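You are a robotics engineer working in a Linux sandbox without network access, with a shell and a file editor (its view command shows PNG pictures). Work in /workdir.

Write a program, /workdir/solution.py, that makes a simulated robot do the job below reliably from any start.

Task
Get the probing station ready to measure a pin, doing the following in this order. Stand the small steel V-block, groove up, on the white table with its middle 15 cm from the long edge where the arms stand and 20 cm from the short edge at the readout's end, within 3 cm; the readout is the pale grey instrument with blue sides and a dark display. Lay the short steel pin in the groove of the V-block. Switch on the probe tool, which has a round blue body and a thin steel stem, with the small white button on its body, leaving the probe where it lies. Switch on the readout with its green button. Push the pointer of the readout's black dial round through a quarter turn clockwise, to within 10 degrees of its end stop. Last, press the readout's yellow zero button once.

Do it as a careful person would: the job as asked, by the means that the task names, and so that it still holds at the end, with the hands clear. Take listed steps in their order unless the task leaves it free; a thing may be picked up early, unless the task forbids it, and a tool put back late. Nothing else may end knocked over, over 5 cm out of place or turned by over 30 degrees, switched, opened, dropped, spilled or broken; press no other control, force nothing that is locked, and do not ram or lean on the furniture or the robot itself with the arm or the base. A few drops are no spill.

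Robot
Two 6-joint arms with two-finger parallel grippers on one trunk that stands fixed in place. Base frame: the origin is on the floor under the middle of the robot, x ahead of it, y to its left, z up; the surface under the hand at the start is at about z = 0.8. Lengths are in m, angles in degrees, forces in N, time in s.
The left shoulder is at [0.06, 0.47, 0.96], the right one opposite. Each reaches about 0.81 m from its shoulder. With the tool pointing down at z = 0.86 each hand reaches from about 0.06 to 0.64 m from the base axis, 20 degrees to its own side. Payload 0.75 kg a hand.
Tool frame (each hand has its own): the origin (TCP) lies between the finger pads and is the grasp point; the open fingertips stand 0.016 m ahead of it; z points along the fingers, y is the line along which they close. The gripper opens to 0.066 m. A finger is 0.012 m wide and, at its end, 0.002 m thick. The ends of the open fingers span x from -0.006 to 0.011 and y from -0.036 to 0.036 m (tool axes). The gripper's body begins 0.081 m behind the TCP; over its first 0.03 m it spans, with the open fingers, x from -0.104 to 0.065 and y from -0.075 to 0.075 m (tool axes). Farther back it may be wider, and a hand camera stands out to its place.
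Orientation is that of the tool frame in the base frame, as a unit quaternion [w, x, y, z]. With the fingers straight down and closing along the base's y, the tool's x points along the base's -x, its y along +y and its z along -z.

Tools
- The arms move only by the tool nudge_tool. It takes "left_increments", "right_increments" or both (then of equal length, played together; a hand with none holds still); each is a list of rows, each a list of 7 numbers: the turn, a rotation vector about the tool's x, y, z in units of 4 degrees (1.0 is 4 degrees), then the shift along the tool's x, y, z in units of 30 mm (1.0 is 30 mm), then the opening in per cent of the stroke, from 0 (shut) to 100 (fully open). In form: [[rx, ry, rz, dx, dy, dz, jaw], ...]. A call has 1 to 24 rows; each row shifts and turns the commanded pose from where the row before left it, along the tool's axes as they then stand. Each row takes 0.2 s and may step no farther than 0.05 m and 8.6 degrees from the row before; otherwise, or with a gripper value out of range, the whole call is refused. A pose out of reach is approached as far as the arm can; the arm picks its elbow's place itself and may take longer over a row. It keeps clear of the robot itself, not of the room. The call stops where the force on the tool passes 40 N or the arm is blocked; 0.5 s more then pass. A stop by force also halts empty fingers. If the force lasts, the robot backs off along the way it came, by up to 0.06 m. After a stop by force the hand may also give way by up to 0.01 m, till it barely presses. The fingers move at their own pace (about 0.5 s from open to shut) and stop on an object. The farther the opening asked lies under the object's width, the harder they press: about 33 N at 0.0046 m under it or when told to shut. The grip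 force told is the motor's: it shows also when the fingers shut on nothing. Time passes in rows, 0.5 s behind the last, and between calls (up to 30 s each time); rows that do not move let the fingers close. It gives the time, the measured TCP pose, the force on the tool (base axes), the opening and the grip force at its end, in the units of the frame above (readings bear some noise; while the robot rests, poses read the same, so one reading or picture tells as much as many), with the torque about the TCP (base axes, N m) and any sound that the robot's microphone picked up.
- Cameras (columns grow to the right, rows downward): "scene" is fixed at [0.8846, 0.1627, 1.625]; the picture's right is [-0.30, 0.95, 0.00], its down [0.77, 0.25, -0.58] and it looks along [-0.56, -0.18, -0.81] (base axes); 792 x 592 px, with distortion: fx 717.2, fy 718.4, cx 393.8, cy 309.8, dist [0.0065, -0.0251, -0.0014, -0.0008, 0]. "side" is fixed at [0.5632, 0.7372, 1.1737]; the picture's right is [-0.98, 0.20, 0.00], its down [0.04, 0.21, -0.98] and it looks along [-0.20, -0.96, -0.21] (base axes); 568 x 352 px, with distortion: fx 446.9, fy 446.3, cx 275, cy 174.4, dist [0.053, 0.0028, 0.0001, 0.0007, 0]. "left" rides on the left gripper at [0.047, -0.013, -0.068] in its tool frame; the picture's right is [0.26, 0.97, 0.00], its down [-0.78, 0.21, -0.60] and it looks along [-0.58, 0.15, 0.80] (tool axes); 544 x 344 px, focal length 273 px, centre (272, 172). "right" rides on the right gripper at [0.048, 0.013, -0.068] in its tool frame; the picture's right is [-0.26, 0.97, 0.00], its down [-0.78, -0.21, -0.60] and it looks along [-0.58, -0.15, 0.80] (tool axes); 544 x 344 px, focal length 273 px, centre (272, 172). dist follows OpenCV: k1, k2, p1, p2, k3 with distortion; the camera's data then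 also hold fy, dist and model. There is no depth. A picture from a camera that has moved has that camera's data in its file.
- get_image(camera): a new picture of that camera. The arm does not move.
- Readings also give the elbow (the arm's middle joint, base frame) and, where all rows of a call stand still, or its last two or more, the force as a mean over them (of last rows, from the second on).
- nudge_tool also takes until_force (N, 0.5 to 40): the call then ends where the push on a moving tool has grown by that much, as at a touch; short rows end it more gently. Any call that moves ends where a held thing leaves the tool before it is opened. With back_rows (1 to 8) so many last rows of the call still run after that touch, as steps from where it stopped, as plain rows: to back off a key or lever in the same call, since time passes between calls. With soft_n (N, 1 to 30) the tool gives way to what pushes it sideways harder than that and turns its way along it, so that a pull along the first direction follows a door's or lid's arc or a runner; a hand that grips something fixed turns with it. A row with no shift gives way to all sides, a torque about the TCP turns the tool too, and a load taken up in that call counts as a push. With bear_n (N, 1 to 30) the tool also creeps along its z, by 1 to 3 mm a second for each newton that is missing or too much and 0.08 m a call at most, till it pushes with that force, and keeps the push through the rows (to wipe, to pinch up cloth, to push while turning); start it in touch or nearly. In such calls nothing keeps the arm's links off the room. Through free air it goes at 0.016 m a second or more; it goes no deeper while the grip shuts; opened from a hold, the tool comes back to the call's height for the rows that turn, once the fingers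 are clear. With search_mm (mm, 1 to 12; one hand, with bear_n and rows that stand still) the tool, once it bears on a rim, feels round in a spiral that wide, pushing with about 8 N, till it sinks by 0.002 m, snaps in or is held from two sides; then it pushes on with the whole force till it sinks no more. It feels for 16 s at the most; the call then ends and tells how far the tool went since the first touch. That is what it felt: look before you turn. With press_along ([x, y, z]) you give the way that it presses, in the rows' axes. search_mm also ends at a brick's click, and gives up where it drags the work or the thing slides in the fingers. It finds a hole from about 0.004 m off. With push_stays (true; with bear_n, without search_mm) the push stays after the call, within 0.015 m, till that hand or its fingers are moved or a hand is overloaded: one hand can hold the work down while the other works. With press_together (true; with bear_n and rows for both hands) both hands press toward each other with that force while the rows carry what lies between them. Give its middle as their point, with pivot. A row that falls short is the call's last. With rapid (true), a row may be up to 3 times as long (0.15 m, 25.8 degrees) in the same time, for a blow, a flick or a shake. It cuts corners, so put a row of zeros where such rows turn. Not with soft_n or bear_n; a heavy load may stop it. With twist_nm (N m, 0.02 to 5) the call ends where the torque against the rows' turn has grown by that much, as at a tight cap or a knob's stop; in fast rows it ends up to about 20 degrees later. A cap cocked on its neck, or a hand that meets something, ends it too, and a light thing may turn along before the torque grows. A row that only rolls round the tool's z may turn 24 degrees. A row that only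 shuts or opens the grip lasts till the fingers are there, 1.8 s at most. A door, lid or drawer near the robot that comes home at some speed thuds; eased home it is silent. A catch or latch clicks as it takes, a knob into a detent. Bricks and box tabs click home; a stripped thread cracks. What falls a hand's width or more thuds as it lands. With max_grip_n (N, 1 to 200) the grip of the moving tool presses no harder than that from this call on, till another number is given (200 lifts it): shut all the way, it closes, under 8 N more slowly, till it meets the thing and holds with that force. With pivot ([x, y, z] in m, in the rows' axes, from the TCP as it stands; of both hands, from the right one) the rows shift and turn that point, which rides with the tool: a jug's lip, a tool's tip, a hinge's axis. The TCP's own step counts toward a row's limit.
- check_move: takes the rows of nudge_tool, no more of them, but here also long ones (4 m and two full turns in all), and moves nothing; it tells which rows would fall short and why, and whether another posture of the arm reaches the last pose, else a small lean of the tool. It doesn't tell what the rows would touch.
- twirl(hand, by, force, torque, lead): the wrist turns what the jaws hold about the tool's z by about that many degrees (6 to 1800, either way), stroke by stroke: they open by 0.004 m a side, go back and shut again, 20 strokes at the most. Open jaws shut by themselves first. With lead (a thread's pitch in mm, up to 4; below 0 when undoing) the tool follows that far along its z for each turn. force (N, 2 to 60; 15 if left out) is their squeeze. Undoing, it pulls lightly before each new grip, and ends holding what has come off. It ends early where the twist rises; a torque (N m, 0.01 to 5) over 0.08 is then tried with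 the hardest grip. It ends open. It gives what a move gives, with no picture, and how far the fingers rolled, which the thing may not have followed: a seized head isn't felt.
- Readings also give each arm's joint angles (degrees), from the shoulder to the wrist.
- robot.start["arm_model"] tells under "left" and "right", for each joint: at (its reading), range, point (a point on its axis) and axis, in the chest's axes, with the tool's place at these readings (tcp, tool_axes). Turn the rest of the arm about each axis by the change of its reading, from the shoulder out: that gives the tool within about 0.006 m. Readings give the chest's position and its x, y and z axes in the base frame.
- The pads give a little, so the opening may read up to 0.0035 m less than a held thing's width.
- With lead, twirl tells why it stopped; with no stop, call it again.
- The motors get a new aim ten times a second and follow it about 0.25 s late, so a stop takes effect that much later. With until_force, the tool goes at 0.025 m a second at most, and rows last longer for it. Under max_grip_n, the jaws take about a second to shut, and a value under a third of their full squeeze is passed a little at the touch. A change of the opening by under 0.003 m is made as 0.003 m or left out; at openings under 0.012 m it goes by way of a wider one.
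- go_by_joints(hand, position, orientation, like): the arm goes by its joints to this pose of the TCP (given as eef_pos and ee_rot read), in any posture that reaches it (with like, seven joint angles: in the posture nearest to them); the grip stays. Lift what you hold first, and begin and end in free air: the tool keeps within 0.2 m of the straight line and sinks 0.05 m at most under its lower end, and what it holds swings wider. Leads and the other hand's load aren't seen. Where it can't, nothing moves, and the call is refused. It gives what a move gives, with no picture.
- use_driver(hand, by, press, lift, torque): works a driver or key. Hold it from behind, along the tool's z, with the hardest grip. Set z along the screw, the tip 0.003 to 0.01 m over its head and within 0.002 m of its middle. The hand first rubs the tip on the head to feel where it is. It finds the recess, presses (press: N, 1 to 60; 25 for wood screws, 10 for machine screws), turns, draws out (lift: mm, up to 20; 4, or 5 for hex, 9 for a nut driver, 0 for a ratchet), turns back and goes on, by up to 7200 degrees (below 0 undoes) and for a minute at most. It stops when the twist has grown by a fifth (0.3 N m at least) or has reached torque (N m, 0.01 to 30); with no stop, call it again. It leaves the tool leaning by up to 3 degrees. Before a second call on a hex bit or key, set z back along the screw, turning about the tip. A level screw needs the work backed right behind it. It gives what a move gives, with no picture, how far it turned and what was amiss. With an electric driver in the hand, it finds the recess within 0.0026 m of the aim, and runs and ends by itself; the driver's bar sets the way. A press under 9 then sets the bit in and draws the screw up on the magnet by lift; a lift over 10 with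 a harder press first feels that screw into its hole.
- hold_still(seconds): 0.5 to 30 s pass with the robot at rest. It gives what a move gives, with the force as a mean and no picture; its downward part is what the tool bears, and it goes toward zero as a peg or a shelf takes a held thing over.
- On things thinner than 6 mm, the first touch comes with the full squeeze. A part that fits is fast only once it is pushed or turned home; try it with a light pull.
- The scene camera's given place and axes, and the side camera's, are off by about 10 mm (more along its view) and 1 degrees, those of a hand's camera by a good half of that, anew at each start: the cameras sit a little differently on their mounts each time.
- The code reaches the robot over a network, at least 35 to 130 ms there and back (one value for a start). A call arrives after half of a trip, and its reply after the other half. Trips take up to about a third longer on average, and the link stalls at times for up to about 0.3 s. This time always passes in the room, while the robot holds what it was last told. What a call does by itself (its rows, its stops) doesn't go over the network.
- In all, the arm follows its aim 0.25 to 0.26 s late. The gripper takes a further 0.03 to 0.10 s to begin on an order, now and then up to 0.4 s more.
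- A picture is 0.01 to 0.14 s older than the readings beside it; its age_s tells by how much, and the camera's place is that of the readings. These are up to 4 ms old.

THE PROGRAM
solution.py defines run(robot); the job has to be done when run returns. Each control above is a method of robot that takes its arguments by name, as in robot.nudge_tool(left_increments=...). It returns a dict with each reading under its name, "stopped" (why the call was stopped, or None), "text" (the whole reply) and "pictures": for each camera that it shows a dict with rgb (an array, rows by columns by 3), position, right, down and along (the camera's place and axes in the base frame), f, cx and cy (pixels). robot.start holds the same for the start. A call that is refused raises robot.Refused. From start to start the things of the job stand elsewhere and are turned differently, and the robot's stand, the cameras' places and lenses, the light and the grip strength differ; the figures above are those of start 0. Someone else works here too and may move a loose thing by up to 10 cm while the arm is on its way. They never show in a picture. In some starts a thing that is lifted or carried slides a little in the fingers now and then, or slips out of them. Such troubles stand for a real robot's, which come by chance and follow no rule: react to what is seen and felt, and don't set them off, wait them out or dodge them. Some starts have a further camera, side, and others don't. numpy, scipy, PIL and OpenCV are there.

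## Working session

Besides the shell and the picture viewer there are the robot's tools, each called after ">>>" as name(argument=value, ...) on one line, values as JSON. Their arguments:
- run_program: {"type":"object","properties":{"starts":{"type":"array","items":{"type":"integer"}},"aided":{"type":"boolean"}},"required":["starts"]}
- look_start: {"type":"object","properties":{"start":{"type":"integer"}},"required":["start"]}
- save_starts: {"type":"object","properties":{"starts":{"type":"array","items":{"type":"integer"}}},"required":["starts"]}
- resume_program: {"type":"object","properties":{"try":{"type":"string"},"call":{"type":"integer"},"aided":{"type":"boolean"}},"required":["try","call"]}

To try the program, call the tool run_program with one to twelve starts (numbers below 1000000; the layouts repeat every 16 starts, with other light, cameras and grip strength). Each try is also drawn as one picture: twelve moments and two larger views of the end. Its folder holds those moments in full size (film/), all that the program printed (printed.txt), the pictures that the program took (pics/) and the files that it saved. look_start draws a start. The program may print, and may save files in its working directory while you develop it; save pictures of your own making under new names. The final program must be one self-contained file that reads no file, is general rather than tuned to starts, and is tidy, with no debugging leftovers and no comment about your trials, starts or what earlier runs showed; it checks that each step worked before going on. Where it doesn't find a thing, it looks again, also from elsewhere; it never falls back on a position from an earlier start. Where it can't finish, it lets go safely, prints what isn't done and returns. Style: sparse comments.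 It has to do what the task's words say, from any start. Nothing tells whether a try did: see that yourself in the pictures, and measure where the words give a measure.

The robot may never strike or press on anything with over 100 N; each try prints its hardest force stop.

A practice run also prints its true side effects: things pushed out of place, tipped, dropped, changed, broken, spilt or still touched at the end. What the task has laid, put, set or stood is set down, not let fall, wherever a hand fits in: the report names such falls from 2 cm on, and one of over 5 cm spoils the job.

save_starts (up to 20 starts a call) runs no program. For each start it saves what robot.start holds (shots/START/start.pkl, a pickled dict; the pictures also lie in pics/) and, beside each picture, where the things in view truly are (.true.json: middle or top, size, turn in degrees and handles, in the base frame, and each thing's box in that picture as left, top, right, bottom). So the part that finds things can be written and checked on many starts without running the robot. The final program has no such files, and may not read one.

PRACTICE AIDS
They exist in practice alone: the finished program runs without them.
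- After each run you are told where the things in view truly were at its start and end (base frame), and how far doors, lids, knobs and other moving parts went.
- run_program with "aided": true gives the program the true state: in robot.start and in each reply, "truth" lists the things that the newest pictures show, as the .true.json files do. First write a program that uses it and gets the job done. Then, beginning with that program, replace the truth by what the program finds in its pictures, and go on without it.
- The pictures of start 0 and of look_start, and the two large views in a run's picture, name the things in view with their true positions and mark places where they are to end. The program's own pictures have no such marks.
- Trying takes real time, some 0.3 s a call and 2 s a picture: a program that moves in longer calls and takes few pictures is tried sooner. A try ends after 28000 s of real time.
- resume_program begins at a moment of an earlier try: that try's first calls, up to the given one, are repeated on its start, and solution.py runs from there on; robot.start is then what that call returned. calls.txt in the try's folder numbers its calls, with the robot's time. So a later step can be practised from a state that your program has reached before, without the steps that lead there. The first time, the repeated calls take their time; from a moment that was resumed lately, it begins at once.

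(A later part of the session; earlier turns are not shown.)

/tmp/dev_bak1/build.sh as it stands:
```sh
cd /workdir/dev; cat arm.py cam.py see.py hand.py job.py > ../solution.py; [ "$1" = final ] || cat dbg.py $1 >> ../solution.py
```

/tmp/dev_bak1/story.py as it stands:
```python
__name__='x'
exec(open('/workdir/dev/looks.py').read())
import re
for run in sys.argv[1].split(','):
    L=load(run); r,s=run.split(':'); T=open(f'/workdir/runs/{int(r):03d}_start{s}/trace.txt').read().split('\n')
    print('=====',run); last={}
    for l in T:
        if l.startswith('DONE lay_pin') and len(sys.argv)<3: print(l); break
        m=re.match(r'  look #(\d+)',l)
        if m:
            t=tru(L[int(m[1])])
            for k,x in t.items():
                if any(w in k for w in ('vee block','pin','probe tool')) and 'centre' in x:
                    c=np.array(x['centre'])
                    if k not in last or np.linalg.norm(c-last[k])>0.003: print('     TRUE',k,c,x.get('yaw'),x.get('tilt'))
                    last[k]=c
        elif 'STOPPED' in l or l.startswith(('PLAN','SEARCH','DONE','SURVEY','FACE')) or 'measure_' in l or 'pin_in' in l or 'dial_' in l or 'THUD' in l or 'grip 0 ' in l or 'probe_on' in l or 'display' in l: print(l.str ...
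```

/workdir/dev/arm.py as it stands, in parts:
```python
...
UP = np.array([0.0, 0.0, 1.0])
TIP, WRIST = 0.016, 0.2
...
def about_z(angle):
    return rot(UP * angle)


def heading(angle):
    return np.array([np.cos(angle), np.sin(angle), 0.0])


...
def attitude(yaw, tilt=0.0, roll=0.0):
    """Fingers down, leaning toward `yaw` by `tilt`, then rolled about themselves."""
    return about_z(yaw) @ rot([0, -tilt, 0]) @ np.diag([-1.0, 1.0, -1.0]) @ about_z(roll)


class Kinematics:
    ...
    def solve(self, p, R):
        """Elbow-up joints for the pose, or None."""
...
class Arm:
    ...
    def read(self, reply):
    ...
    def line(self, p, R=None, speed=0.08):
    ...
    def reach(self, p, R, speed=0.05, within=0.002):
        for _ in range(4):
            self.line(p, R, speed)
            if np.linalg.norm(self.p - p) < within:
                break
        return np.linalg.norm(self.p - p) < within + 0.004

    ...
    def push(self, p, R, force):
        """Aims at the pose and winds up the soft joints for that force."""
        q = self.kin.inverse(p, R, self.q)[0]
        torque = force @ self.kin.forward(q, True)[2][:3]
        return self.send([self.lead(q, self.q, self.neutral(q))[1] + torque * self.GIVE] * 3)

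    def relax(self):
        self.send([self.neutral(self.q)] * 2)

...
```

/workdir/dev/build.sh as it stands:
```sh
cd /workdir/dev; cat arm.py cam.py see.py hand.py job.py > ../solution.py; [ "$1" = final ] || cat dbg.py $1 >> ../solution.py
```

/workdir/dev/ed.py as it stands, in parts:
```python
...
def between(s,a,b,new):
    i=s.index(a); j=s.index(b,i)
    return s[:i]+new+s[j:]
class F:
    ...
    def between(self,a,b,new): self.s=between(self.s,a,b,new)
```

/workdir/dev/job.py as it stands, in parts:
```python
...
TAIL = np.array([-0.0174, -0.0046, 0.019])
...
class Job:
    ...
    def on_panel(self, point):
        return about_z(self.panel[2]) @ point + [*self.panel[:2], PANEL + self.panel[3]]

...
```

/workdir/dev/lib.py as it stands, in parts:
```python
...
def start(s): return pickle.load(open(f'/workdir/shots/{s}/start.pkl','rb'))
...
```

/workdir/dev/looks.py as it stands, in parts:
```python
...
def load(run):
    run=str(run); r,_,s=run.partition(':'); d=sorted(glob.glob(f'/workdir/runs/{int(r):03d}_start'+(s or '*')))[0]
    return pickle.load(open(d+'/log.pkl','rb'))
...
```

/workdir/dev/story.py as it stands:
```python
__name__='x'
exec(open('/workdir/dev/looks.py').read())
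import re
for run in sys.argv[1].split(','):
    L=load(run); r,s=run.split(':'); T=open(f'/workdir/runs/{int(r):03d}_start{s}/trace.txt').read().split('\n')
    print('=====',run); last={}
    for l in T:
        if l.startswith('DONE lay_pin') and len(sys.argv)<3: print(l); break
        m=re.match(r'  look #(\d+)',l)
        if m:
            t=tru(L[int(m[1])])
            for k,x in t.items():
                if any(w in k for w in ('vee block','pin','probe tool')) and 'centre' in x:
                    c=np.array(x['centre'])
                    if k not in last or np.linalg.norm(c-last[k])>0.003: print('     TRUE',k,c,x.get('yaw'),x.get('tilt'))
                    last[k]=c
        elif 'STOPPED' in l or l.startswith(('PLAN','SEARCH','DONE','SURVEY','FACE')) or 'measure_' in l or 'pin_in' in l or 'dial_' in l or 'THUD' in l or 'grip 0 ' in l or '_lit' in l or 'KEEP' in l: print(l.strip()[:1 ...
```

```bash
cd /workdir; python3 -c "
import pickle,numpy as np
s=pickle.load(open('shots/21/start.pkl','rb'))
print(s['arm_model']['left']['range'])
M=pickle.load(open('runs/018_start21/moves.pkl','rb'))
np.set_printoptions(precision=3,suppress=True,linewidth=200)
for m in M:
    if 55<m['time']<70: print(m['time'],np.degrees(m['command']).round(1),np.degrees(m['q']).round(1),m['p'],m['force'],m['moment'])
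"; cat runs/018_start21/printed.txt | head -30; grep -n "" runs/018_start21/calls.txt | sed -n 22,30p | cut -c1-400
```

```text
[[-175.0, 175.0], [-104.0, 70.0], [0.0, 0.0], [2.0, 178.0], [-175.0, 175.0], [-105.0, 126.0], [-175.0, 175.0]]
57.1 [ 53.5  45.3  72.9 -70.2  39.   95.1] [ 53.3  45.5  73.  -69.7  39.2  94.6] [0.534 0.032 0.872] [ 1.8 -1.6  4.1] [0.22, 0.01, 0.46]
60.8 [ 49.5  56.2  53.8 -61.7  41.   83. ] [ 49.7  56.4  55.1 -62.3  40.7  83.7] [0.588 0.025 0.855] [-15.1  18.3   4.7] [-0.24, -0.11, -0.35]
63.5 [ 47.3  67.2  32.3 -51.7  44.9  68.5] [ 47.5  67.6  33.3 -52.   44.6  68.9] [0.627 0.016 0.851] [-19.6  21.7   4.7] [-0.2, -0.25, -0.37]
65.3 [ 47.3  69.6  31.7 -54.2  42.8  71.9] [ 47.4  69.8  32.9 -54.   43.1  72. ] [0.628 0.015 0.832] [-18.1  19.3   7.4] [0.15, 0.14, 0.3]
67.1 [ 47.3  59.   41.1 -54.7  42.3  72.9] [ 47.4  62.4  41.4 -55.2  42.5  73.6] [0.622 0.023 0.866] [ 22.1 -24.5  -7.1] [0.05, 0.08, 0.14]
68.5 [ 51.1  51.4  58.7 -65.4  40.5  88.8] [ 51.   54.6  58.6 -65.1  41.   88.4] [0.575 0.023 0.857] [ 16.5 -21.7  -8.4] [0.2, 0.02, 0.42]
Stopped: the V-block did not get to its place. Not done: stand the V-block there, lay the pin in the groove, check the V-block's place, switch on the probe, switch on the readout, turn the dial, press the zero button, check the V-block's place at the end.
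stops 0 looks 42 plans 14 []
22:22 65.3 s nudge_tool
23:23 67.1 s nudge_tool
24:24 68.5 s nudge_tool
25:25 68.6 s get_image
26:26 73.4 s nudge_tool
27:27 73.5 s get_image
28:28 77.3 s nudge_tool
29:29 77.5 s get_image
30:30 80.7 s nudge_tool
```

View /workdir/runs/018_start21/film.png

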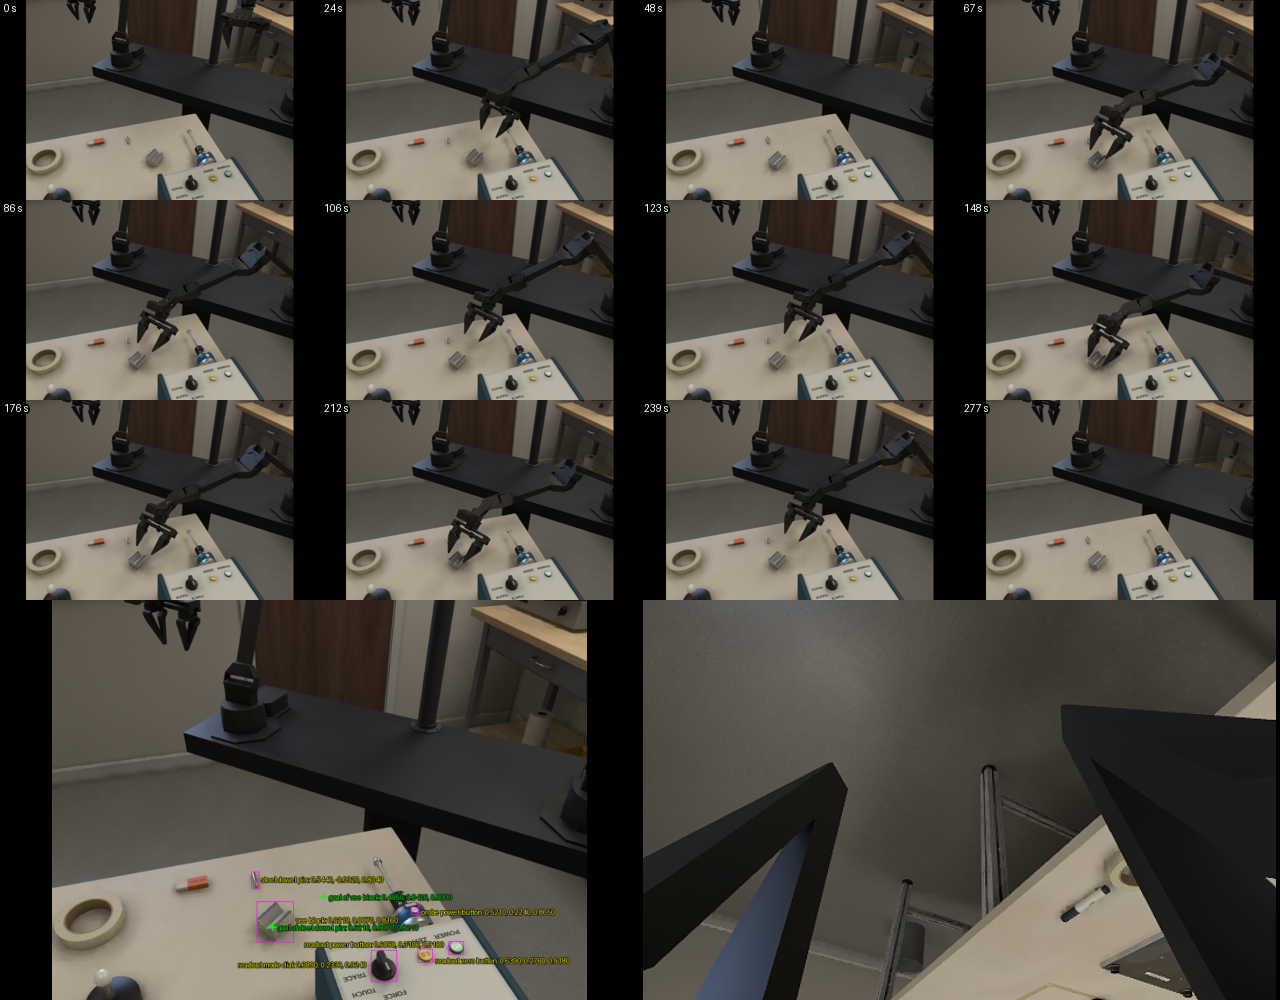

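```bash
cd /workdir; cat > /tmp/k.py <<'E'
import pickle,numpy as np
exec(open('dev/arm.py').read())
s=pickle.load(open('shots/21/start.pkl','rb'))
np.set_printoptions(precision=4,suppress=True,linewidth=200)
for side in ('left','right'):
  k=Kinematics(s,side)
  print(k.points,k.axes,np.degrees(k.q0))
  u=k.points[2]-k.shoulder; f=k.points[4]-k.points[2]
  print(np.linalg.norm(u),np.linalg.norm(f), np.degrees(np.arccos(u[2]/np.linalg.norm(u))), np.linalg.norm(k.p0-k.points[4]))
k=Kinematics(s,'left'); k.limits[1,1]=2
for tilt in (30,40,48,56,62):
  for r in (0.6,0.65,0.7,0.72,0.74,0.76):
    R=attitude(0,np.radians(tilt)); p=k.shoulder*[1,1,0]+[r,0,0.82]
    q=k.solve(p,R)
    w=p-WRIST*R[:,2]-k.shoulder; d=np.linalg.norm(w)
    L1=np.linalg.norm(u);L2=np.linalg.norm(f)
    an=np.degrees(np.arccos(w[2]/d)-np.arccos(np.clip((L1**2+d*d-L2**2)/(2*L1*d),-1,1)))
    print(tilt,r,round(d,3),None if q is None else np.degrees(q).round(1),round(an,1))
E
python3 /tmp/k.py
```

```text
[[0.06   0.4699 0.912 ]
 [0.06   0.4699 0.96  ]
 [0.096  0.4285 1.2609]
 [0.2205 0.2857 1.3249]
 [0.2828 0.2142 1.3568]
 [0.2822 0.215  1.2521]] [[ 0.      0.     -1.    ]
 [ 0.7539  0.657   0.    ]
 [ 0.7539  0.657   0.    ]
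 [-0.6224  0.7143 -0.3198]
 [ 0.7538  0.6571  0.0007]
 [ 0.0053 -0.0072  1.    ]] [ 48.93  -0.9   72.24  -0.04 109.17  48.87]
0.3058607035890684 0.30002589888207987 10.333231517447146 0.19970813704003149
[[ 0.06   -0.4701  0.9119]
 [ 0.06   -0.4701  0.96  ]
 [ 0.0175 -0.47    1.2629]
 [ 0.2072 -0.4703  1.3262]
 [ 0.302  -0.4704  1.3579]
 [ 0.3012 -0.4702  1.2531]] [[ 0.      0.      1.    ]
 [ 0.0013  1.      0.    ]
 [ 0.0013  1.      0.    ]
 [ 0.9486 -0.0012  0.3166]
 [ 0.0007  1.      0.0017]
 [-0.0076  0.0018 -1.    ]] [ -0.07 -19.22  90.76   0.11 108.89  -0.13]
0.30586707897385745 0.2999423444597311 7.987070467140973 0.19980513006427036
30 0.6 0.501 [-0.  41.2 79.5 -0.  29.3 -0. ] 52.4
30 0.65 0.551 [-0.  51.1 60.3 -0.  38.7 -0. ] 62.2
30 0.7 0.601 [-0.  68.5 25.5  0.  56.  -0. ] 79.6
30 0.72 0.621 None 86.9
30 0.74 0.641 None 87.0
30 0.76 0.661 None 87.1
40 0.6 0.472 [-0.  38.8 88.9 -0.  12.4 -0. ] 50.0
40 0.65 0.522 [-0.  47.1 72.3 -0.  20.6 -0. ] 58.3
40 0.7 0.572 [-0.  58.4 49.8 -0.  31.9 -0. ] 69.5
40 0.72 0.592 [-0.  65.3 35.9 -0.  38.9 -0. ] 76.4
40 0.74 0.612 None 88.8
40 0.76 0.632 None 88.8
48 0.6 0.451 [-0.  38.3 94.8  0.  -1.  -0.1] 49.5
48 0.65 0.501 [-0.  45.8 79.4 -0.   6.9 -0. ] 56.9
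48 0.7 0.551 [-0.  55.3 60.  -0.  16.7 -0. ] 66.4
48 0.72 0.571 [-0.  60.3 49.9 -0.  21.9 -0. ] 71.4
48 0.74 0.591 [-0.  67.1 36.1 -0.  28.9 -0. ] 78.2
48 0.76 0.611 None 90.6
56 0.6 0.435 [ -0.   39.   99.3   0.  -14.2  -0.1] 50.2
56 0.65 0.485 [-0.  45.7 84.8  0.  -6.5 -0.1] 56.9
56 0.7 0.535 [-0.  54.1 67.1 -0.   2.8 -0. ] 65.3
56 0.72 0.555 [-0.  58.3 58.4 -0.   7.3 -0. ] 69.5
56 0.74 0.575 [-0.  63.4 47.8 -0.  12.8 -0. ] 74.6
56 0.76 0.595 [-0.  70.8 32.8 -0.  20.4 -0. ] 81.9
62 0.6 0.426 [ -0.   40.2 101.8   0.  -24.   -0.1] 51.5
62 0.65 0.476 [ -0.   46.5  87.7   0.  -16.2  -0.1] 57.7
62 0.7 0.525 [-0.  54.3 70.8  0.  -7.1 -0.1] 65.5
62 0.72 0.545 [-0.  58.1 62.7  0.  -2.8 -0.1] 69.3
62 0.74 0.565 [-0.  62.6 53.2 -0.   2.2 -0. ] 73.8
62 0.76 0.585 [-0.  68.5 41.  -0.   8.5 -0. ] 79.7
```

```bash
cd /workdir; python3 dev/story.py 18:23 | tail -32 | cut -c1-200; grep -n "STOP" runs/018_start23/trace.txt; awk '/FACE/{f=1} f' runs/018_start23/trace.txt | grep -v "look #\|grip" | cut -c1-170 | sed -n 18,120p
```

```text
===== 18:23
SEARCH readout [0.69   0.22   0.7592 0.     0.     0.    ]
SEARCH table's edge (array([0.2504, 0.0598, 0.8   ]), np.float64(0.7941248096574199), True)
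     TRUE vee block [ 0.647 -0.059  0.816] -36.0 0
     TRUE steel dowel pin [ 0.544 -0.092  0.804] -45.0 90
     TRUE probe tool [0.468 0.171 0.832] -45.0 90
SEARCH V-block [ 0.6524 -0.0576  0.9163  0.      0.      0.    ]
SURVEY goal [0.4994 0.0402 0.8   ] shift [0.0011 0.0136 0.    ] block [652.4 -57.6  52.5   0.    0.    0. ] pin [551.6 -92.4  52.5   0.    0.    0. ] probe [0.524 0.225 0
PLAN right tilt 48 turn 0 heading 50 to [0.499 0.04 ] cost 17.3
measure_block #1 [648.8 -61.6  52.9   1.5   0.3   0.4] share 0.98
measure_block #2 [648.9 -60.7  53.1   1.4   0.4  -0. ] share 0.94
grip 0 -> 0.0396
STOPPED right stopped in row 2 (right hand): the force on the tool passed its limit at 40 N (the readings are from after the stop); the commanded pose is now the measured
     TRUE vee block [0.497 0.043 0.816] -39.0 0
measure_block #3 [499.9  41.9  49.9   0.5   0.2   0.3] share 0.88
PLAN right tilt 40 turn 0 heading 50 to [0.5   0.042] cost 4.0
DONE stand_block t=55.3
PLAN right tilt 40 turn 0 heading 50 to [0.5   0.042] cost 4.0
PLAN right tilt 40 turn 0 heading 50 to [0.5   0.042] cost 4.0
measure_pin #4 [550.4 -90.   46.5   0.    0.    0. ] [0.47 0.  ]
measure_pin #5 [544.4 -92.4  47.    0.    0.    0. ] [0.48 0.  ]
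grip 0 -> 0.0066
     TRUE steel dowel pin [0.49  0.032 0.849] -43.0 91
remeasure_block #6 [498.8  42.2  50.3   0.2   0.5   0.2] share 0.80
     TRUE steel dowel pin [0.496 0.041 0.824] -39.0 90
measure_block #7 [499.   42.1  50.2   0.4   0.3   0.7] share 0.80
pin_in_groove #7 True 0.25
DONE lay_pin t=97.6
33:      STOPPED right stopped in row 2 (right hand): the force on the tool passed its limit at 40 N (the readings are from after the stop); the commanded pose is now the measured one
DONE switch_readout t=146.5
      line l [0.597 0.219 0.964] err [-0.5  0.9 -0.5] q [ 37.  27.  88. -69.  40. -96.] F [-13.   8.   1.] op 0.0
    measure_panel #15 [685.7 211.6  42.3   6.1   0.5  -1.2] share 0.78
    dial_angle #15 2 0.305
      line l [0.669 0.218 0.964] err [-0.8  1.  -1.4] q [  32.   39.   69.  -60.   39. -111.] F [-17.  10.   0.] op 0.066
      line l [0.669 0.218 0.944] err [0.9 0.  0.5] q [  32.   40.   69.  -62.   38. -107.] F [ 2. -2.  6.] op 0.066
      push [0. 0.] nose [ -8.5 -10.9  20.7]
      push [-0.  0.] nose [-10.8  -6.8  20.2]
      push [-0.  1.] nose [-13.7  -3.8  20.1]
      push [1. 1.] nose [-15.6  -1.7  20.8]
      push [2. 2.] nose [-15.9   1.3  19.3]
      push [4. 3.] nose [-15.9   2.9  19.1]
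      push [6. 4.] nose [-15.6   4.3  16.9]
      push [7. 4.] nose [-15.5   4.4  16.9]
      push [9. 5.] nose [-15.3   4.3  17.7]
      push [11.  6.] nose [-14.8   4.3  18. ]
      push [13.  6.] nose [19.9 21.7 18. ]
      line l [0.659 0.267 0.944] err [ 1.2 -0.2  0.8] q [  28.   34.   81.  -69.   33. -101.] F [ 19. -10.  -5.] op 0.066
      line l [0.66  0.267 0.974] err [0.2 0.4 1. ] q [  28.   31.   79.  -62.   35. -109.] F [ 0.  0. -8.] op 0.066
      line l [0.6   0.223 0.967] err [0.5 0.1 2. ] q [ 36.  27.  88. -69.  40. -96.] F [16. -9. -4.] op 0.0
    measure_panel #16 [691.2 212.4  44.3   6.    1.   -1.7] share 0.74
    dial_angle #16 1 0.557
      line l [0.676 0.219 0.964] err [-1.   0.1 -1.4] q [  32.   40.   66.  -59.   40. -112.] F [-18.  12.  -0.] op 0.066
      line l [0.676 0.219 0.944] err [ 0.1 -0.5 -1.2] q [  32.   41.   67.  -61.   38. -109.] F [-2. -0.  4.] op 0.066
      push [0. 0.] nose [ -9.1 -12.8  21.5]
      push [-0.  1.] nose [-9.9 -9.3 21. ]
      push [-0.  1.] nose [-10.9  -5.5  20.4]
      push [-0.  1.] nose [-14.1  -3.   20.1]
      push [1. 2.] nose [-15.    0.3  20.6]
      push [2. 3.] nose [-15.3   3.   19.4]
      push [4. 4.] nose [-15.5   3.3  19.4]
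      push [5. 5.] nose [-15.1   3.7  19.1]
      push [7. 5.] nose [-15.1   3.8  19.2]
      push [9. 6.] nose [-15.    4.2  18.6]
      push [11.  7.] nose [-14.9   4.3  18.9]
      push [12.  8.] nose [21.6 21.3 19.4]
      line l [0.665 0.269 0.945] err [ 1.5 -1.   1.1] q [  27.   35.   79.  -68.   32. -103.] F [ 17. -10.  -6.] op 0.066
      line l [0.666 0.268 0.976] err [-0.1 -0.5 -0.1] q [  27.   32.   77.  -61.   34. -111.] F [ 1. -0. -8.] op 0.066
      line l [0.605 0.223 0.967] err [1.1 0.3 1.5] q [ 36.  28.  87. -69.  39. -97.] F [ 16. -10.  -4.] op 0.0
    measure_panel #17 [697.3 214.3  46.6   5.7   1.1  -1.7] share 0.74
    dial_angle #17 1 0.550
      line l [0.683 0.22  0.964] err [-1.  -0.2  0.1] q [  31.   41.   64.  -58.   40. -114.] F [-18.  11.  -1.] op 0.0657
      line l [0.683 0.22  0.944] err [ 0.1 -0.6 -1. ] q [  31.   43.   65.  -60.   39. -110.] F [ 3. -2.  5.] op 0.0657
      push [0. 0.] nose [ -8.8 -12.8  21.2]
      push [-0.  1.] nose [-10.6  -9.1  20.7]
      push [-0.  1.] nose [-11.8  -5.8  21. ]
      push [0. 1.] nose [-13.8  -3.   21. ]
      push [1. 2.] nose [-15.    0.9  19.5]
      push [2. 3.] nose [-14.9   2.8  19.6]
      push [4. 3.] nose [-15.    4.3  19.4]
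      push [5. 4.] nose [-14.8   4.8  18.5]
      push [7. 5.] nose [-14.9   4.2  18.3]
      push [9. 6.] nose [-14.4   4.5  17.9]
      push [10.  6.] nose [-12.8   4.5  18.6]
      push [11.  7.] nose [-12.8   4.8  18.6]
      push [12.  8.] nose [-12.8   5.9  16.3]
      push [13.  8.] nose [-12.4   6.1  16.5]
      line l [0.661 0.239 0.942] err [0.5 0.2 1.2] q [  31.   37.   76.  -66.   36. -103.] F [16. -8. -5.] op 0.0657
      line l [0.661 0.239 0.973] err [-0.4 -1.3  2.3] q [  31.   34.   74.  -61.   37. -109.] F [ 0.  1. -7.] op 0.0657
      line l [0.611 0.224 0.967] err [-0.2 -0.2  1.8] q [ 35.  28.  86. -69.  39. -98.] F [ 16. -10.  -4.] op 0.0
    measure_panel #18 [706.9 217.   49.9   7.3   0.5  -1.1] share 0.87
    dial_angle #18 46 0.612
      line l [0.677 0.231 0.965] err [-0.2 -0.6  0.9] q [  30.   39.   68.  -59.   38. -113.] F [-18.  10.   1.] op 0.066
      line l [0.677 0.231 0.945] err [ 0.2 -0.4 -0.2] q [  30.   40.   70.  -62.   37. -108.] F [ 3. -4.  5.] op 0.066
      push [0. 0.] nose [-10.9   3.7  22.9]
      push [-0.  1.] nose [-11.3   4.4  21.9]
      push [0. 2.] nose [-9.7  6.9 20.1]
      push [0. 2.] nose [-10.5   7.6  20.9]
      push [1. 2.] nose [-10.6   8.   18.6]
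      push [2. 3.] nose [-10.8   8.3  18.1]
      push [3. 3.] nose [-8.1  9.5 18.1]
      push [3. 3.] nose [-3.5 11.8 20.1] CLICK
      line l [0.671 0.25  0.949] err [0.2 2.  1.8] q [  29.   36.   75.  -65.   35. -106.] F [ 18. -10.  -5.] op 0.066
      line l [0.671 0.252 0.981] err [-1.2 -1.2  0.8] q [  29.   34.   73.  -59.   37. -113.] F [ 0.  1. -8.] op 0.066
      line l [0.62  0.226 0.969] err [0.5 0.7 2.3] q [  34.   29.   84.  -67.   38. -100.] F [ 17. -10.  -4.] op 0.0
    measure_panel #19 [706.8 216.8  50.1   6.6   1.6  -1.5] share 0.79
    dial_angle #19 91 0.447
DONE turn_dial t=258.3
      line l [0.588 0.248 0.959] err [-0.9 -1.   0.7] q [ 34.  23.  96. -75.  36. -90.] F [ 14. -10.  -4.] op 0.0
    measure_panel #20 [704.7 214.5  49.    4.    0.1  -2.1] share 0.89
      line l [0.639 0.251 0.945] err [-0.9 -1.2 -1.3] q [ 31.  32.  85. -72.  34. -97.] F [-14.   8.   2.] op 0.0
      line l [0.639 0.251 0.932] err [0.7 2.1 3.1] q [ 31.  33.  85. -74.  34. -94.] F [ 2. -2.  6.] op 0.0
      line l [0.639 0.251 0.929] err [0.9 0.2 4.2] q [ 31.  33.  85. -74.  34. -94.] F [-2.  2.  6.] op 0.0 CLICK
      line l [0.639 0.251 0.958] err [-1.2  0.   0.9] q [  31.   30.   84.  -68.   35. -100.] F [ 1.  0. -8.] op 0.0
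DONE zero t=267.4
      line l [0.638 0.251 0.998] err [-1.1 -1.   0.2] q [  31.   27.   81.  -60.   37. -110.] F [ 0.  1. -8.] op 0.0
      line l [0.637 0.25  1.   ] err [-0.4  0.8  1.6] q [  31.   27.   81.  -60.   38. -110.] F [ 4. -2. -7.] op 0.0
      travel l [0.28 0.47 1.14] err [0.5 0.2 1.1] q [  0. -24.  98.  -0. 106.  -0.] F [10. -1.  8.] op 0.0
KEEP [[0.6334 0.5006 0.0438 0.9163]] [[0.0012 0.0036]]
DONE keep_block t=272.3
```

```bash
cd /workdir; sed -n 27,40p runs/018_start23/trace.txt | cut -c1-190; for s in 3 13 15 16 17 18 19 20; do echo "== $s $(grep FACE runs/018_start$s/trace.txt)"; grep "push " runs/018_start$s/trace.txt | sed 's/ *push //; s/nose//; s/  */ /g; s/\[ /[/g; s/\. / /g; s/\.\]/]/g' | tr '\n' ';' ; echo; done
```

```text
      line r [ 0.648 -0.061  0.858] err [-0.6 -0.7 -2.1] q [ 30.  58.  47.  31.  33. -43.] F [-24. -13.   2.] op 0.066
      line r [ 0.648 -0.061  0.826] err [1.1 1.6 3.4] q [ 30.  61.  46.  34.  31. -46.] F [ 2. -1.  5.] op 0.066
      line r [ 0.648 -0.061  0.826] err [-1.1 -0.6 -3.7] q [ 30.  61.  47.  34.  31. -46.] F [7. 2. 4.] op 0.066
      line r [ 0.648 -0.061  0.826] err [-0.2 -0.3 -0.1] q [ 30.  61.  47.  34.  31. -46.] F [-1.  0. -8.] op 0.066
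      grip 0 -> 0.0396
      line r [ 0.648 -0.062  0.857] err [ -4.2  -3.1 -28.3] q [ 30.  60.  46.  31.  34. -43.] F [  8.   6. -12.] op 0.0396
      STOPPED right stopped in row 2 (right hand): the force on the tool passed its limit at 40 N (the readings are from after the stop); the commanded pose is now the measured one
      line r [0.499 0.039 0.829] err [ 144.4 -105.    -0.9] q [ 30.  60.  47.  31.  34. -43.] F [-13.  -6.  -3.] op 0.0396
      line r [0.499 0.039 0.829] err [ 1.1 -0.7 -2.6] q [49. 49. 71.  3. 12. -4.] F [17. 16. -9.] op 0.0396
      line r [0.499 0.039 0.829] err [-0.2 -1.1 -2.6] q [49. 49. 72.  3. 12. -4.] F [16. 18. -8.] op 0.0396
      line r [0.499 0.039 0.826] err [-0.   0.6  0.3] q [49. 49. 72.  4. 12. -5.] F [-14. -16.   4.] op 0.0396
      line r [0.499 0.039 0.823] err [0.1 0.8 3.2] q [49. 49. 71.  4. 12. -5.] F [2. 2. 9.] op 0.0396
      line r [0.499 0.039 0.82 ] err [0.4 1.2 6.1] q [49. 49. 72.  5. 11. -5.] F [-2. -2. 10.] op 0.0396
      grip 0.066 -> 0.0657
== 3 FACE left tilt 58 heading -15 y-up -0.12
[0 0] [-11.7 -12.1 17.7];[1 1] [-12.1 -9.8 17.9];[2 3] [-10.1 -2.2 18.8] CLICK;[2 2] [-12.2 0.4 19.2];[1 3] [-12.4 0.6 19.5];[2 4] [-12.8 1.5 19.4];[2 4] [-12.7 1.8 19.2];[2 5] [-7.1 10.5 18.9] CLICK;[1 2] [-7.2 10.7 13.6];[2 3] [-6.9 7.9 17.4];[2 4] [-6.9 9 18.5];[3 5] [-6.9 10 17.8];[3 5] [-6.7 10.3 14.8];[4 6] [-6.4 10.3 15.2];
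== 13 FACE left tilt 58 heading -10 y-up -0.12
[0 0] [-11.3 -9.5 20.9];[1 1] [-13.6 -8.3 20.9];[2 3] [-9.9 1.4 20.7] CLICK;[1 2] [-11.6 3.3 20.6];[1 2] [-11.7 3.3 19.9];[1 3] [-12.3 3.8 19.3];[2 4] [-12 3.9 19.1];[2 4] [-4.7 16 18.8] CLICK;
== 15 FACE left tilt 58 heading -25 y-up -0.12
[0 0] [-12.3 -12.9 15.3];[1 2] [-12.9 -10.3 19.9];[2 3] [-12.6 -7.4 20.3];[3 5] [-9.2 0.3 20.5] CLICK;[2 4] [-11.1 2.3 20.5];[2 4] [-11.2 2.4 20.6];[2 5] [-11.6 3.3 20.3];[2 6] [-11.7 3.6 20.3];[2 6] [-11.6 3.9 20.5];[3 7] [-11.6 4.1 20.5];[3 8] [-8 10.1 20.3] CLICK;[2 7] [-8 10.1 20.3];
== 16 FACE left tilt 58 heading -20 y-up -0.12
[0 0] [-7.9 -10.2 18.4];[-1 1] [-9.7 -9.5 18.6];[-1 2] [-10.6 -8.6 18.5];[-1 4] [-11.1 -7.1 18.7];[-1 5] [-9.4 -0.6 18.3];[-2 5] [-11 2.1 18.4] CLICK;[-2 5] [-11.4 2.9 18.6];[-2 5] [-12.1 3.6 18.4];[-2 6] [-12.2 4 18.3];[-1 7] [-12.2 4 18.3];[-1 8] [-6.8 12.3 18 ] CLICK;[-2 5] [-7.1 12.8 15.1];[-1 5] [-6.4 11.5 13.6];[0 5] [-6.7 10.1 15.5];[2 5] [-6.7 10.3 15.7];[2 6] [-6.5 10.2 16.5];
== 17 FACE left tilt 58 heading -25 y-up -0.12
[0 0] [-12.6 -10.8 16.3];[1 0] [-13.8 -5.3 16.9];[3 1] [-11.9 2.9 17.1] CLICK;[3 -0] [-13.2 4.5 17.9];[4 -0] [-12.8 3.8 18.7];[4 1] [-12.5 3.8 18.7];[5 2] [-12.5 4 18.8];[6 2] [-6.4 12.3 17.6] CLICK;[4 -0] [-6.7 10.1 17.8];[5 1] [-6.7 10 17.9];[6 1] [-6.5 10.1 18.1];
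== 18 FACE left tilt 58 heading -15 y-up -0.12
[0 0] [-7.8 -6.3 20.3];[-1 -0] [-12.2 -4.6 19.5];[-0 0] [-13.9 -4.1 20.5];[0 2] [-15 -3.5 19.1];[1 3] [-11.1 2.1 19.1];[1 3] [-10.6 5.8 21.4] CLICK;[1 2] [-10.2 5.5 20.9];[1 3] [-10.4 5.7 20.4];[1 4] [-10 5.6 20.9];[2 5] [-10 5.7 20.9];[2 6] [-5.1 13.7 21.3] CLICK;
== 19 FACE left tilt 54 heading -15 y-up -0.11
[0 0] [-12.3 -12.5 17.3];[1 2] [-10.5 -6.4 19.2];[1 2] [-11.3 -2 19.5] CLICK;[1 2] [-12.9 -0.3 20.1];[2 3] [-12.8 0.2 20.4];[2 4] [-12.9 0.7 19.6];[2 4] [-13.2 1.1 19 ];[3 5] [-7.3 11.3 16.9] CLICK;[1 2] [-7.4 10.2 14.6];[2 3] [-7.7 9.8 17 ];[3 3] [-6.7 9.5 18.6];[4 4] [-6.7 9.6 18.4];[4 4] [-7 9.2 18.6];
== 20 FACE left tilt 58 heading -20 y-up -0.12
[0 0] [-9.9 -8.6 19.3];[0 1] [-12.5 -7.3 20.7];[1 2] [-13.9 -6.2 20.3];[2 4] [-14 -6.1 20.3];[2 6] [-8.9 2.7 21 ] CLICK;[1 4] [-10.4 4.2 20.5];[1 5] [-6.1 11.9 20.3] CLICK;[-1 3] [-5.9 13.9 13.7];
```

```bash
cd /workdir; cat dev/see.py | sed -n '/^def panel_outline/,$p'; grep -n "^[A-Z_, ]* = " dev/see.py; cat dev/x_dial.py; cat dev/looks.py
```

```text
def panel_outline(eye):
    parts = []
    for centre, radius, count in ((GREEN, 0.0096, 24), (YELLOW, 0.0097, 24), (0.0055 * UP, 0.0168, 32)):
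        rim = circle(centre, radius, count)
        rim[((rim[:, 0] - centre) * (eye - rim[:, 0]))[:, :2].sum(1) > 0, :, 2] = 0
        parts.append(rim)
    cheeks = [segment([-0.05, -0.068, 0], [0.1, -0.068, 0], 20), segment([0.1, 0.152, 0], [-0.05, 0.152, 0], 20)]
    return np.concatenate(parts + cheeks)


def measure_panel(view, guess):
    contrast = np.repeat([(1, 0, 0), (0, 0, 1), (0.3, 0.3, 0.3), (-1, 0, 0)], [24, 24, 32, 40], 0)
    x = shift_thing(view, panel_outline, guess, PANEL, np.linspace(-0.024, 0.024, 25), np.linspace(-0.016, 0.016, 9),
                    contrast)
    for ranges in ((0.012, 0.010, 0.008, 0.006), (0.006, 0.004, 0.003), (0.002, 0.001, 0)):
        x, share = fit_thing(view, panel_outline, x, PANEL, ranges, contrast)
    measure_panel.last = x, share
    return x if share > 0.5 else None


def dial_angle(view, panel):
    """How far the dial's bar stands clockwise from the readout's x, by its edges and white line."""
    view = view.levelled(np.r_[panel[4:], 0])
    best = (0, None)
    for angle in np.radians(np.arange(-10, 101, 1.0)):
        top = Top(view, PANEL + panel[3] + 0.022, panel, 0.022, 0.0004, panel[2] - angle)
        profile = top.light[:, top.half + 23:top.half + 38].mean(1)
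        line = profile - np.maximum(np.roll(profile, 6), np.roll(profile, -6))
        sides = np.abs(top.slope(1.0)[1][:, top.half - 38:top.half + 38].mean(1))
        sides = cv2.dilate(sides[:, None], np.ones((5, 1)))[:, 0]
        score = np.maximum(line, 0) * (0.02 + np.roll(sides, 11) + np.roll(sides, -11))
        best = max(best, (score[top.half - 6:top.half + 7].max(), angle), key=lambda item: item[0])
    dial_angle.last = best
    return best[1] if best[0] > 0.005 else None
3:TABLE = 0.8
4:BLOCK = np.array([0.050, 0.040, 0.032])
5:APEX = 0.0175
6:PIN_RADIUS, PIN_LENGTH = 0.004, 0.040
60:BLOCK_EDGES, BLOCK_FACES = block_model()
139:PANEL = 0.915
140:GREEN, YELLOW = np.array([-0.005, 0.113, 0.005]), np.array([-0.005, 0.065, 0.005])
141:CASE = np.array([[-0.064, -0.087, TABLE - PANEL], [0.120, 0.171, 0.005]])
142:PROBE_BUTTON = 0.867
143:STEM = np.array([[-0.175, -0.01, -0.045], [-0.02, 0.01, -0.025]])


def _run(robot):
    job = Job(robot)
    job.panel = job.spot_panel(job.overview(robot.start["pictures"]["scene"]))
    job.stand = job.face_panel()
    job.turn_dial()
exec(open('/workdir/dev/lib.py').read())
import glob
def load(run):
    run=str(run); r,_,s=run.partition(':'); d=sorted(glob.glob(f'/workdir/runs/{int(r):03d}_start'+(s or '*')))[0]
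    return pickle.load(open(d+'/log.pkl','rb'))
def view_of(e):
    v=View.__new__(View); v.__dict__.update(e['view']); v.rgb=e['rgb'].astype(np.float32); v.clear=e['clear'].astype(np.float32); return v
def tru(e):
    t=e['truth'] or []
    if isinstance(t,dict): t=t['things']
    return {x['name']:x for x in t}
def overlay(e):
    v=view_of(e); E=[]
    for name,a,r in e.get('calls',[]):
        if r is None: continue
        name=name.replace('remeasure','measure')
        if name in('measure_block','measure_pin','measure_panel'):
            o,z={'measure_block':(block_outline,TABLE),'measure_pin':(pin_outline,TABLE),'measure_panel':(panel_outline,PANEL)}[name]
            E.append(place_of(v,o((v.p-[r[0],r[1],z])@about_z(r[2])),r,z))
        if name=='find_probe': E.append(circle(r[1],0.006,16))
        if name=='find_corner': E+= [segment(r[0],r[0]+0.08*heading(r[1]),10,0),segment(r[0],r[0]+0.08*heading(r[1]-np.pi/2),10,0)]
    return draw(v,np.concatenate(E) if E else np.zeros((1,2,3)),(0,0,544,344),1,g=0.8)
if __name__=='__main__':
    ims=[]
    for run in sys.argv[1].split(','):
        L=load(run); idx=eval('list('+sys.argv[2]+')')
        ims+=[lab(overlay(L[i]),f'{run}:{i}') for i in idx if i<len(L)]
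    sheet(ims,int(sys.argv[3]),float(sys.argv[4]))
```

```bash
cd /workdir; export OMP_NUM_THREADS=1; python3 dev/looks.py 18:23,18:17 '[12,13,15,16]' 3 1.0; ls runs/018_start23/film; grep -n "" runs/018_start23/calls.txt | tail -3
```

```text
00_0s.png
01_24s.png
02_46s.png
03_64s.png
04_79s.png
05_101s.png
06_124s.png
07_148s.png
08_175s.png
09_207s.png
10_257s.png
11_272s.png
187:187 270.1 s nudge_tool
188:188 272.3 s go_by_joints
189:189 272.3 s get_image
```

View /workdir/pics/a.png

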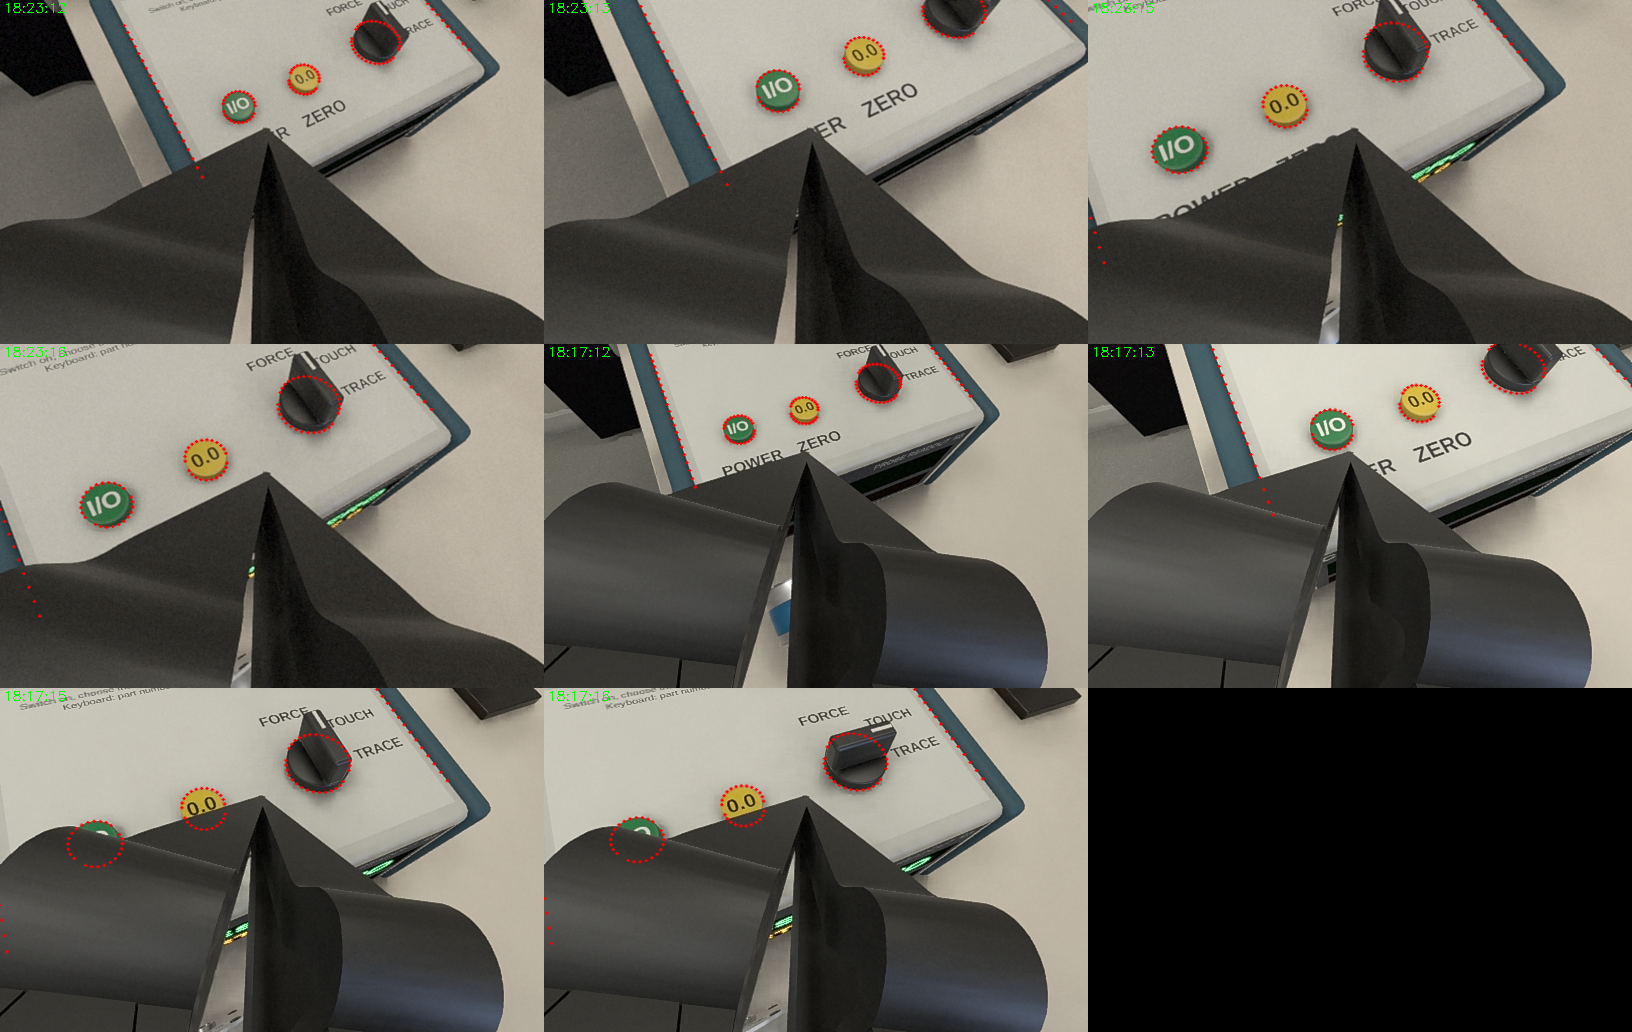

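```bash
cd /workdir; export OMP_NUM_THREADS=1; grep -h FACE runs/*_start{5,7,23}/trace.txt; cat > /tmp/e.py <<'E'
exec(open('/workdir/dev/ed.py').read())
with F('job') as f:
    f.between("        angles, path = np.arange(angle - 0.15", "        hand.relax()\n        hand.line(hand.p - 0.006", '''        angles, path, normals = np.arange(angle - 0.15, np.radians(105), 0.02), [], []
        for turned in angles:
            overlap = 0.006 + 0.014 * max(slant - turned, 0)
            path.append(self.on_panel(about_z(-turned) @ TAIL + overlap * heading(-max(slant, turned))))
            normals.append(heading(self.panel[2] - max(slant, turned) + np.pi / 2))
        path = np.array(path) - R @ nose
        hand.reach(path[0] - 0.009 * normals[0] + 0.02 * UP, R, 0.05, 0.003)
        hand.reach(path[0] - 0.009 * normals[0], R, 0.03, 0.003)
        force, at = np.zeros(3), 0
        for _ in range(40):
            aim = path[min(at + 10, len(path) - 1)]
            hand.push(aim, R, force)
            now = hand.p + (hand.R - R) @ nose
            at = (((path - now) * normals).sum(1)[:-1] < 0).sum()
            force += 400 * (aim - now) * [1, 1, 0]
            if angles[at] > np.radians(86) or np.linalg.norm(force) > (13 if angles[at] < np.radians(72) else 7):
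                break
''')
E
python3 /tmp/e.py; cat dev/ed.py; sed -n '/def push_dial/,/def turn_dial/p' dev/job.py; sh dev/build.sh x_dial.py
```

```text
FACE left tilt 58 heading -30 y-up -0.22
FACE left tilt 58 heading -30 y-up -0.22
FACE left tilt 58 heading -30 y-up -0.12
FACE left tilt 58 heading -35 y-up -0.12
FACE left tilt 58 heading -35 y-up -0.12
FACE left tilt 58 heading -35 y-up -0.12
FACE left tilt 58 heading -35 y-up -0.12
def sub(s,a,b):
    assert s.count(a)==1,(s.count(a),a)
    return s.replace(a,b)
def between(s,a,b,new):
    i=s.index(a); j=s.index(b,i)
    return s[:i]+new+s[j:]
class F:
    def __init__(self,n): self.n=f'/workdir/dev/{n}.py'; self.s=open(self.n).read()
    def __enter__(self): return self
    def __exit__(self,t,*a):
        if t is None: open(self.n,'w').write(self.s)
    def sub(self,a,b): self.s=sub(self.s,a,b)
    def between(self,a,b,new): self.s=between(self.s,a,b,new)
    def push_dial(self, hand, R, angle):
        """Pushes the tail of the pointer round with the flat of the right finger, as hard as it takes."""
        hand.grip(OPEN)
        nose = NOSE + [0, hand.opening / 2, 0]
        slant = wrap(self.panel[2] - np.arctan2(R[1, 2], R[0, 2])) + 0.1
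        angles, path, normals = np.arange(angle - 0.15, np.radians(105), 0.02), [], []
        for turned in angles:
            overlap = 0.006 + 0.014 * max(slant - turned, 0)
            path.append(self.on_panel(about_z(-turned) @ TAIL + overlap * heading(-max(slant, turned))))
            normals.append(heading(self.panel[2] - max(slant, turned) + np.pi / 2))
        path = np.array(path) - R @ nose
        hand.reach(path[0] - 0.009 * normals[0] + 0.02 * UP, R, 0.05, 0.003)
        hand.reach(path[0] - 0.009 * normals[0], R, 0.03, 0.003)
        force, at = np.zeros(3), 0
        for _ in range(40):
            aim = path[min(at + 10, len(path) - 1)]
            hand.push(aim, R, force)
            now = hand.p + (hand.R - R) @ nose
            at = (((path - now) * normals).sum(1)[:-1] < 0).sum()
            force += 400 * (aim - now) * [1, 1, 0]
            if angles[at] > np.radians(86) or np.linalg.norm(force) > (13 if angles[at] < np.radians(72) else 7):
                break
        hand.relax()
        hand.line(hand.p - 0.006 * heading(self.panel[2]), R, 0.03)
        hand.line(hand.p + 0.03 * UP, R, 0.05)

    def turn_dial(self):
```

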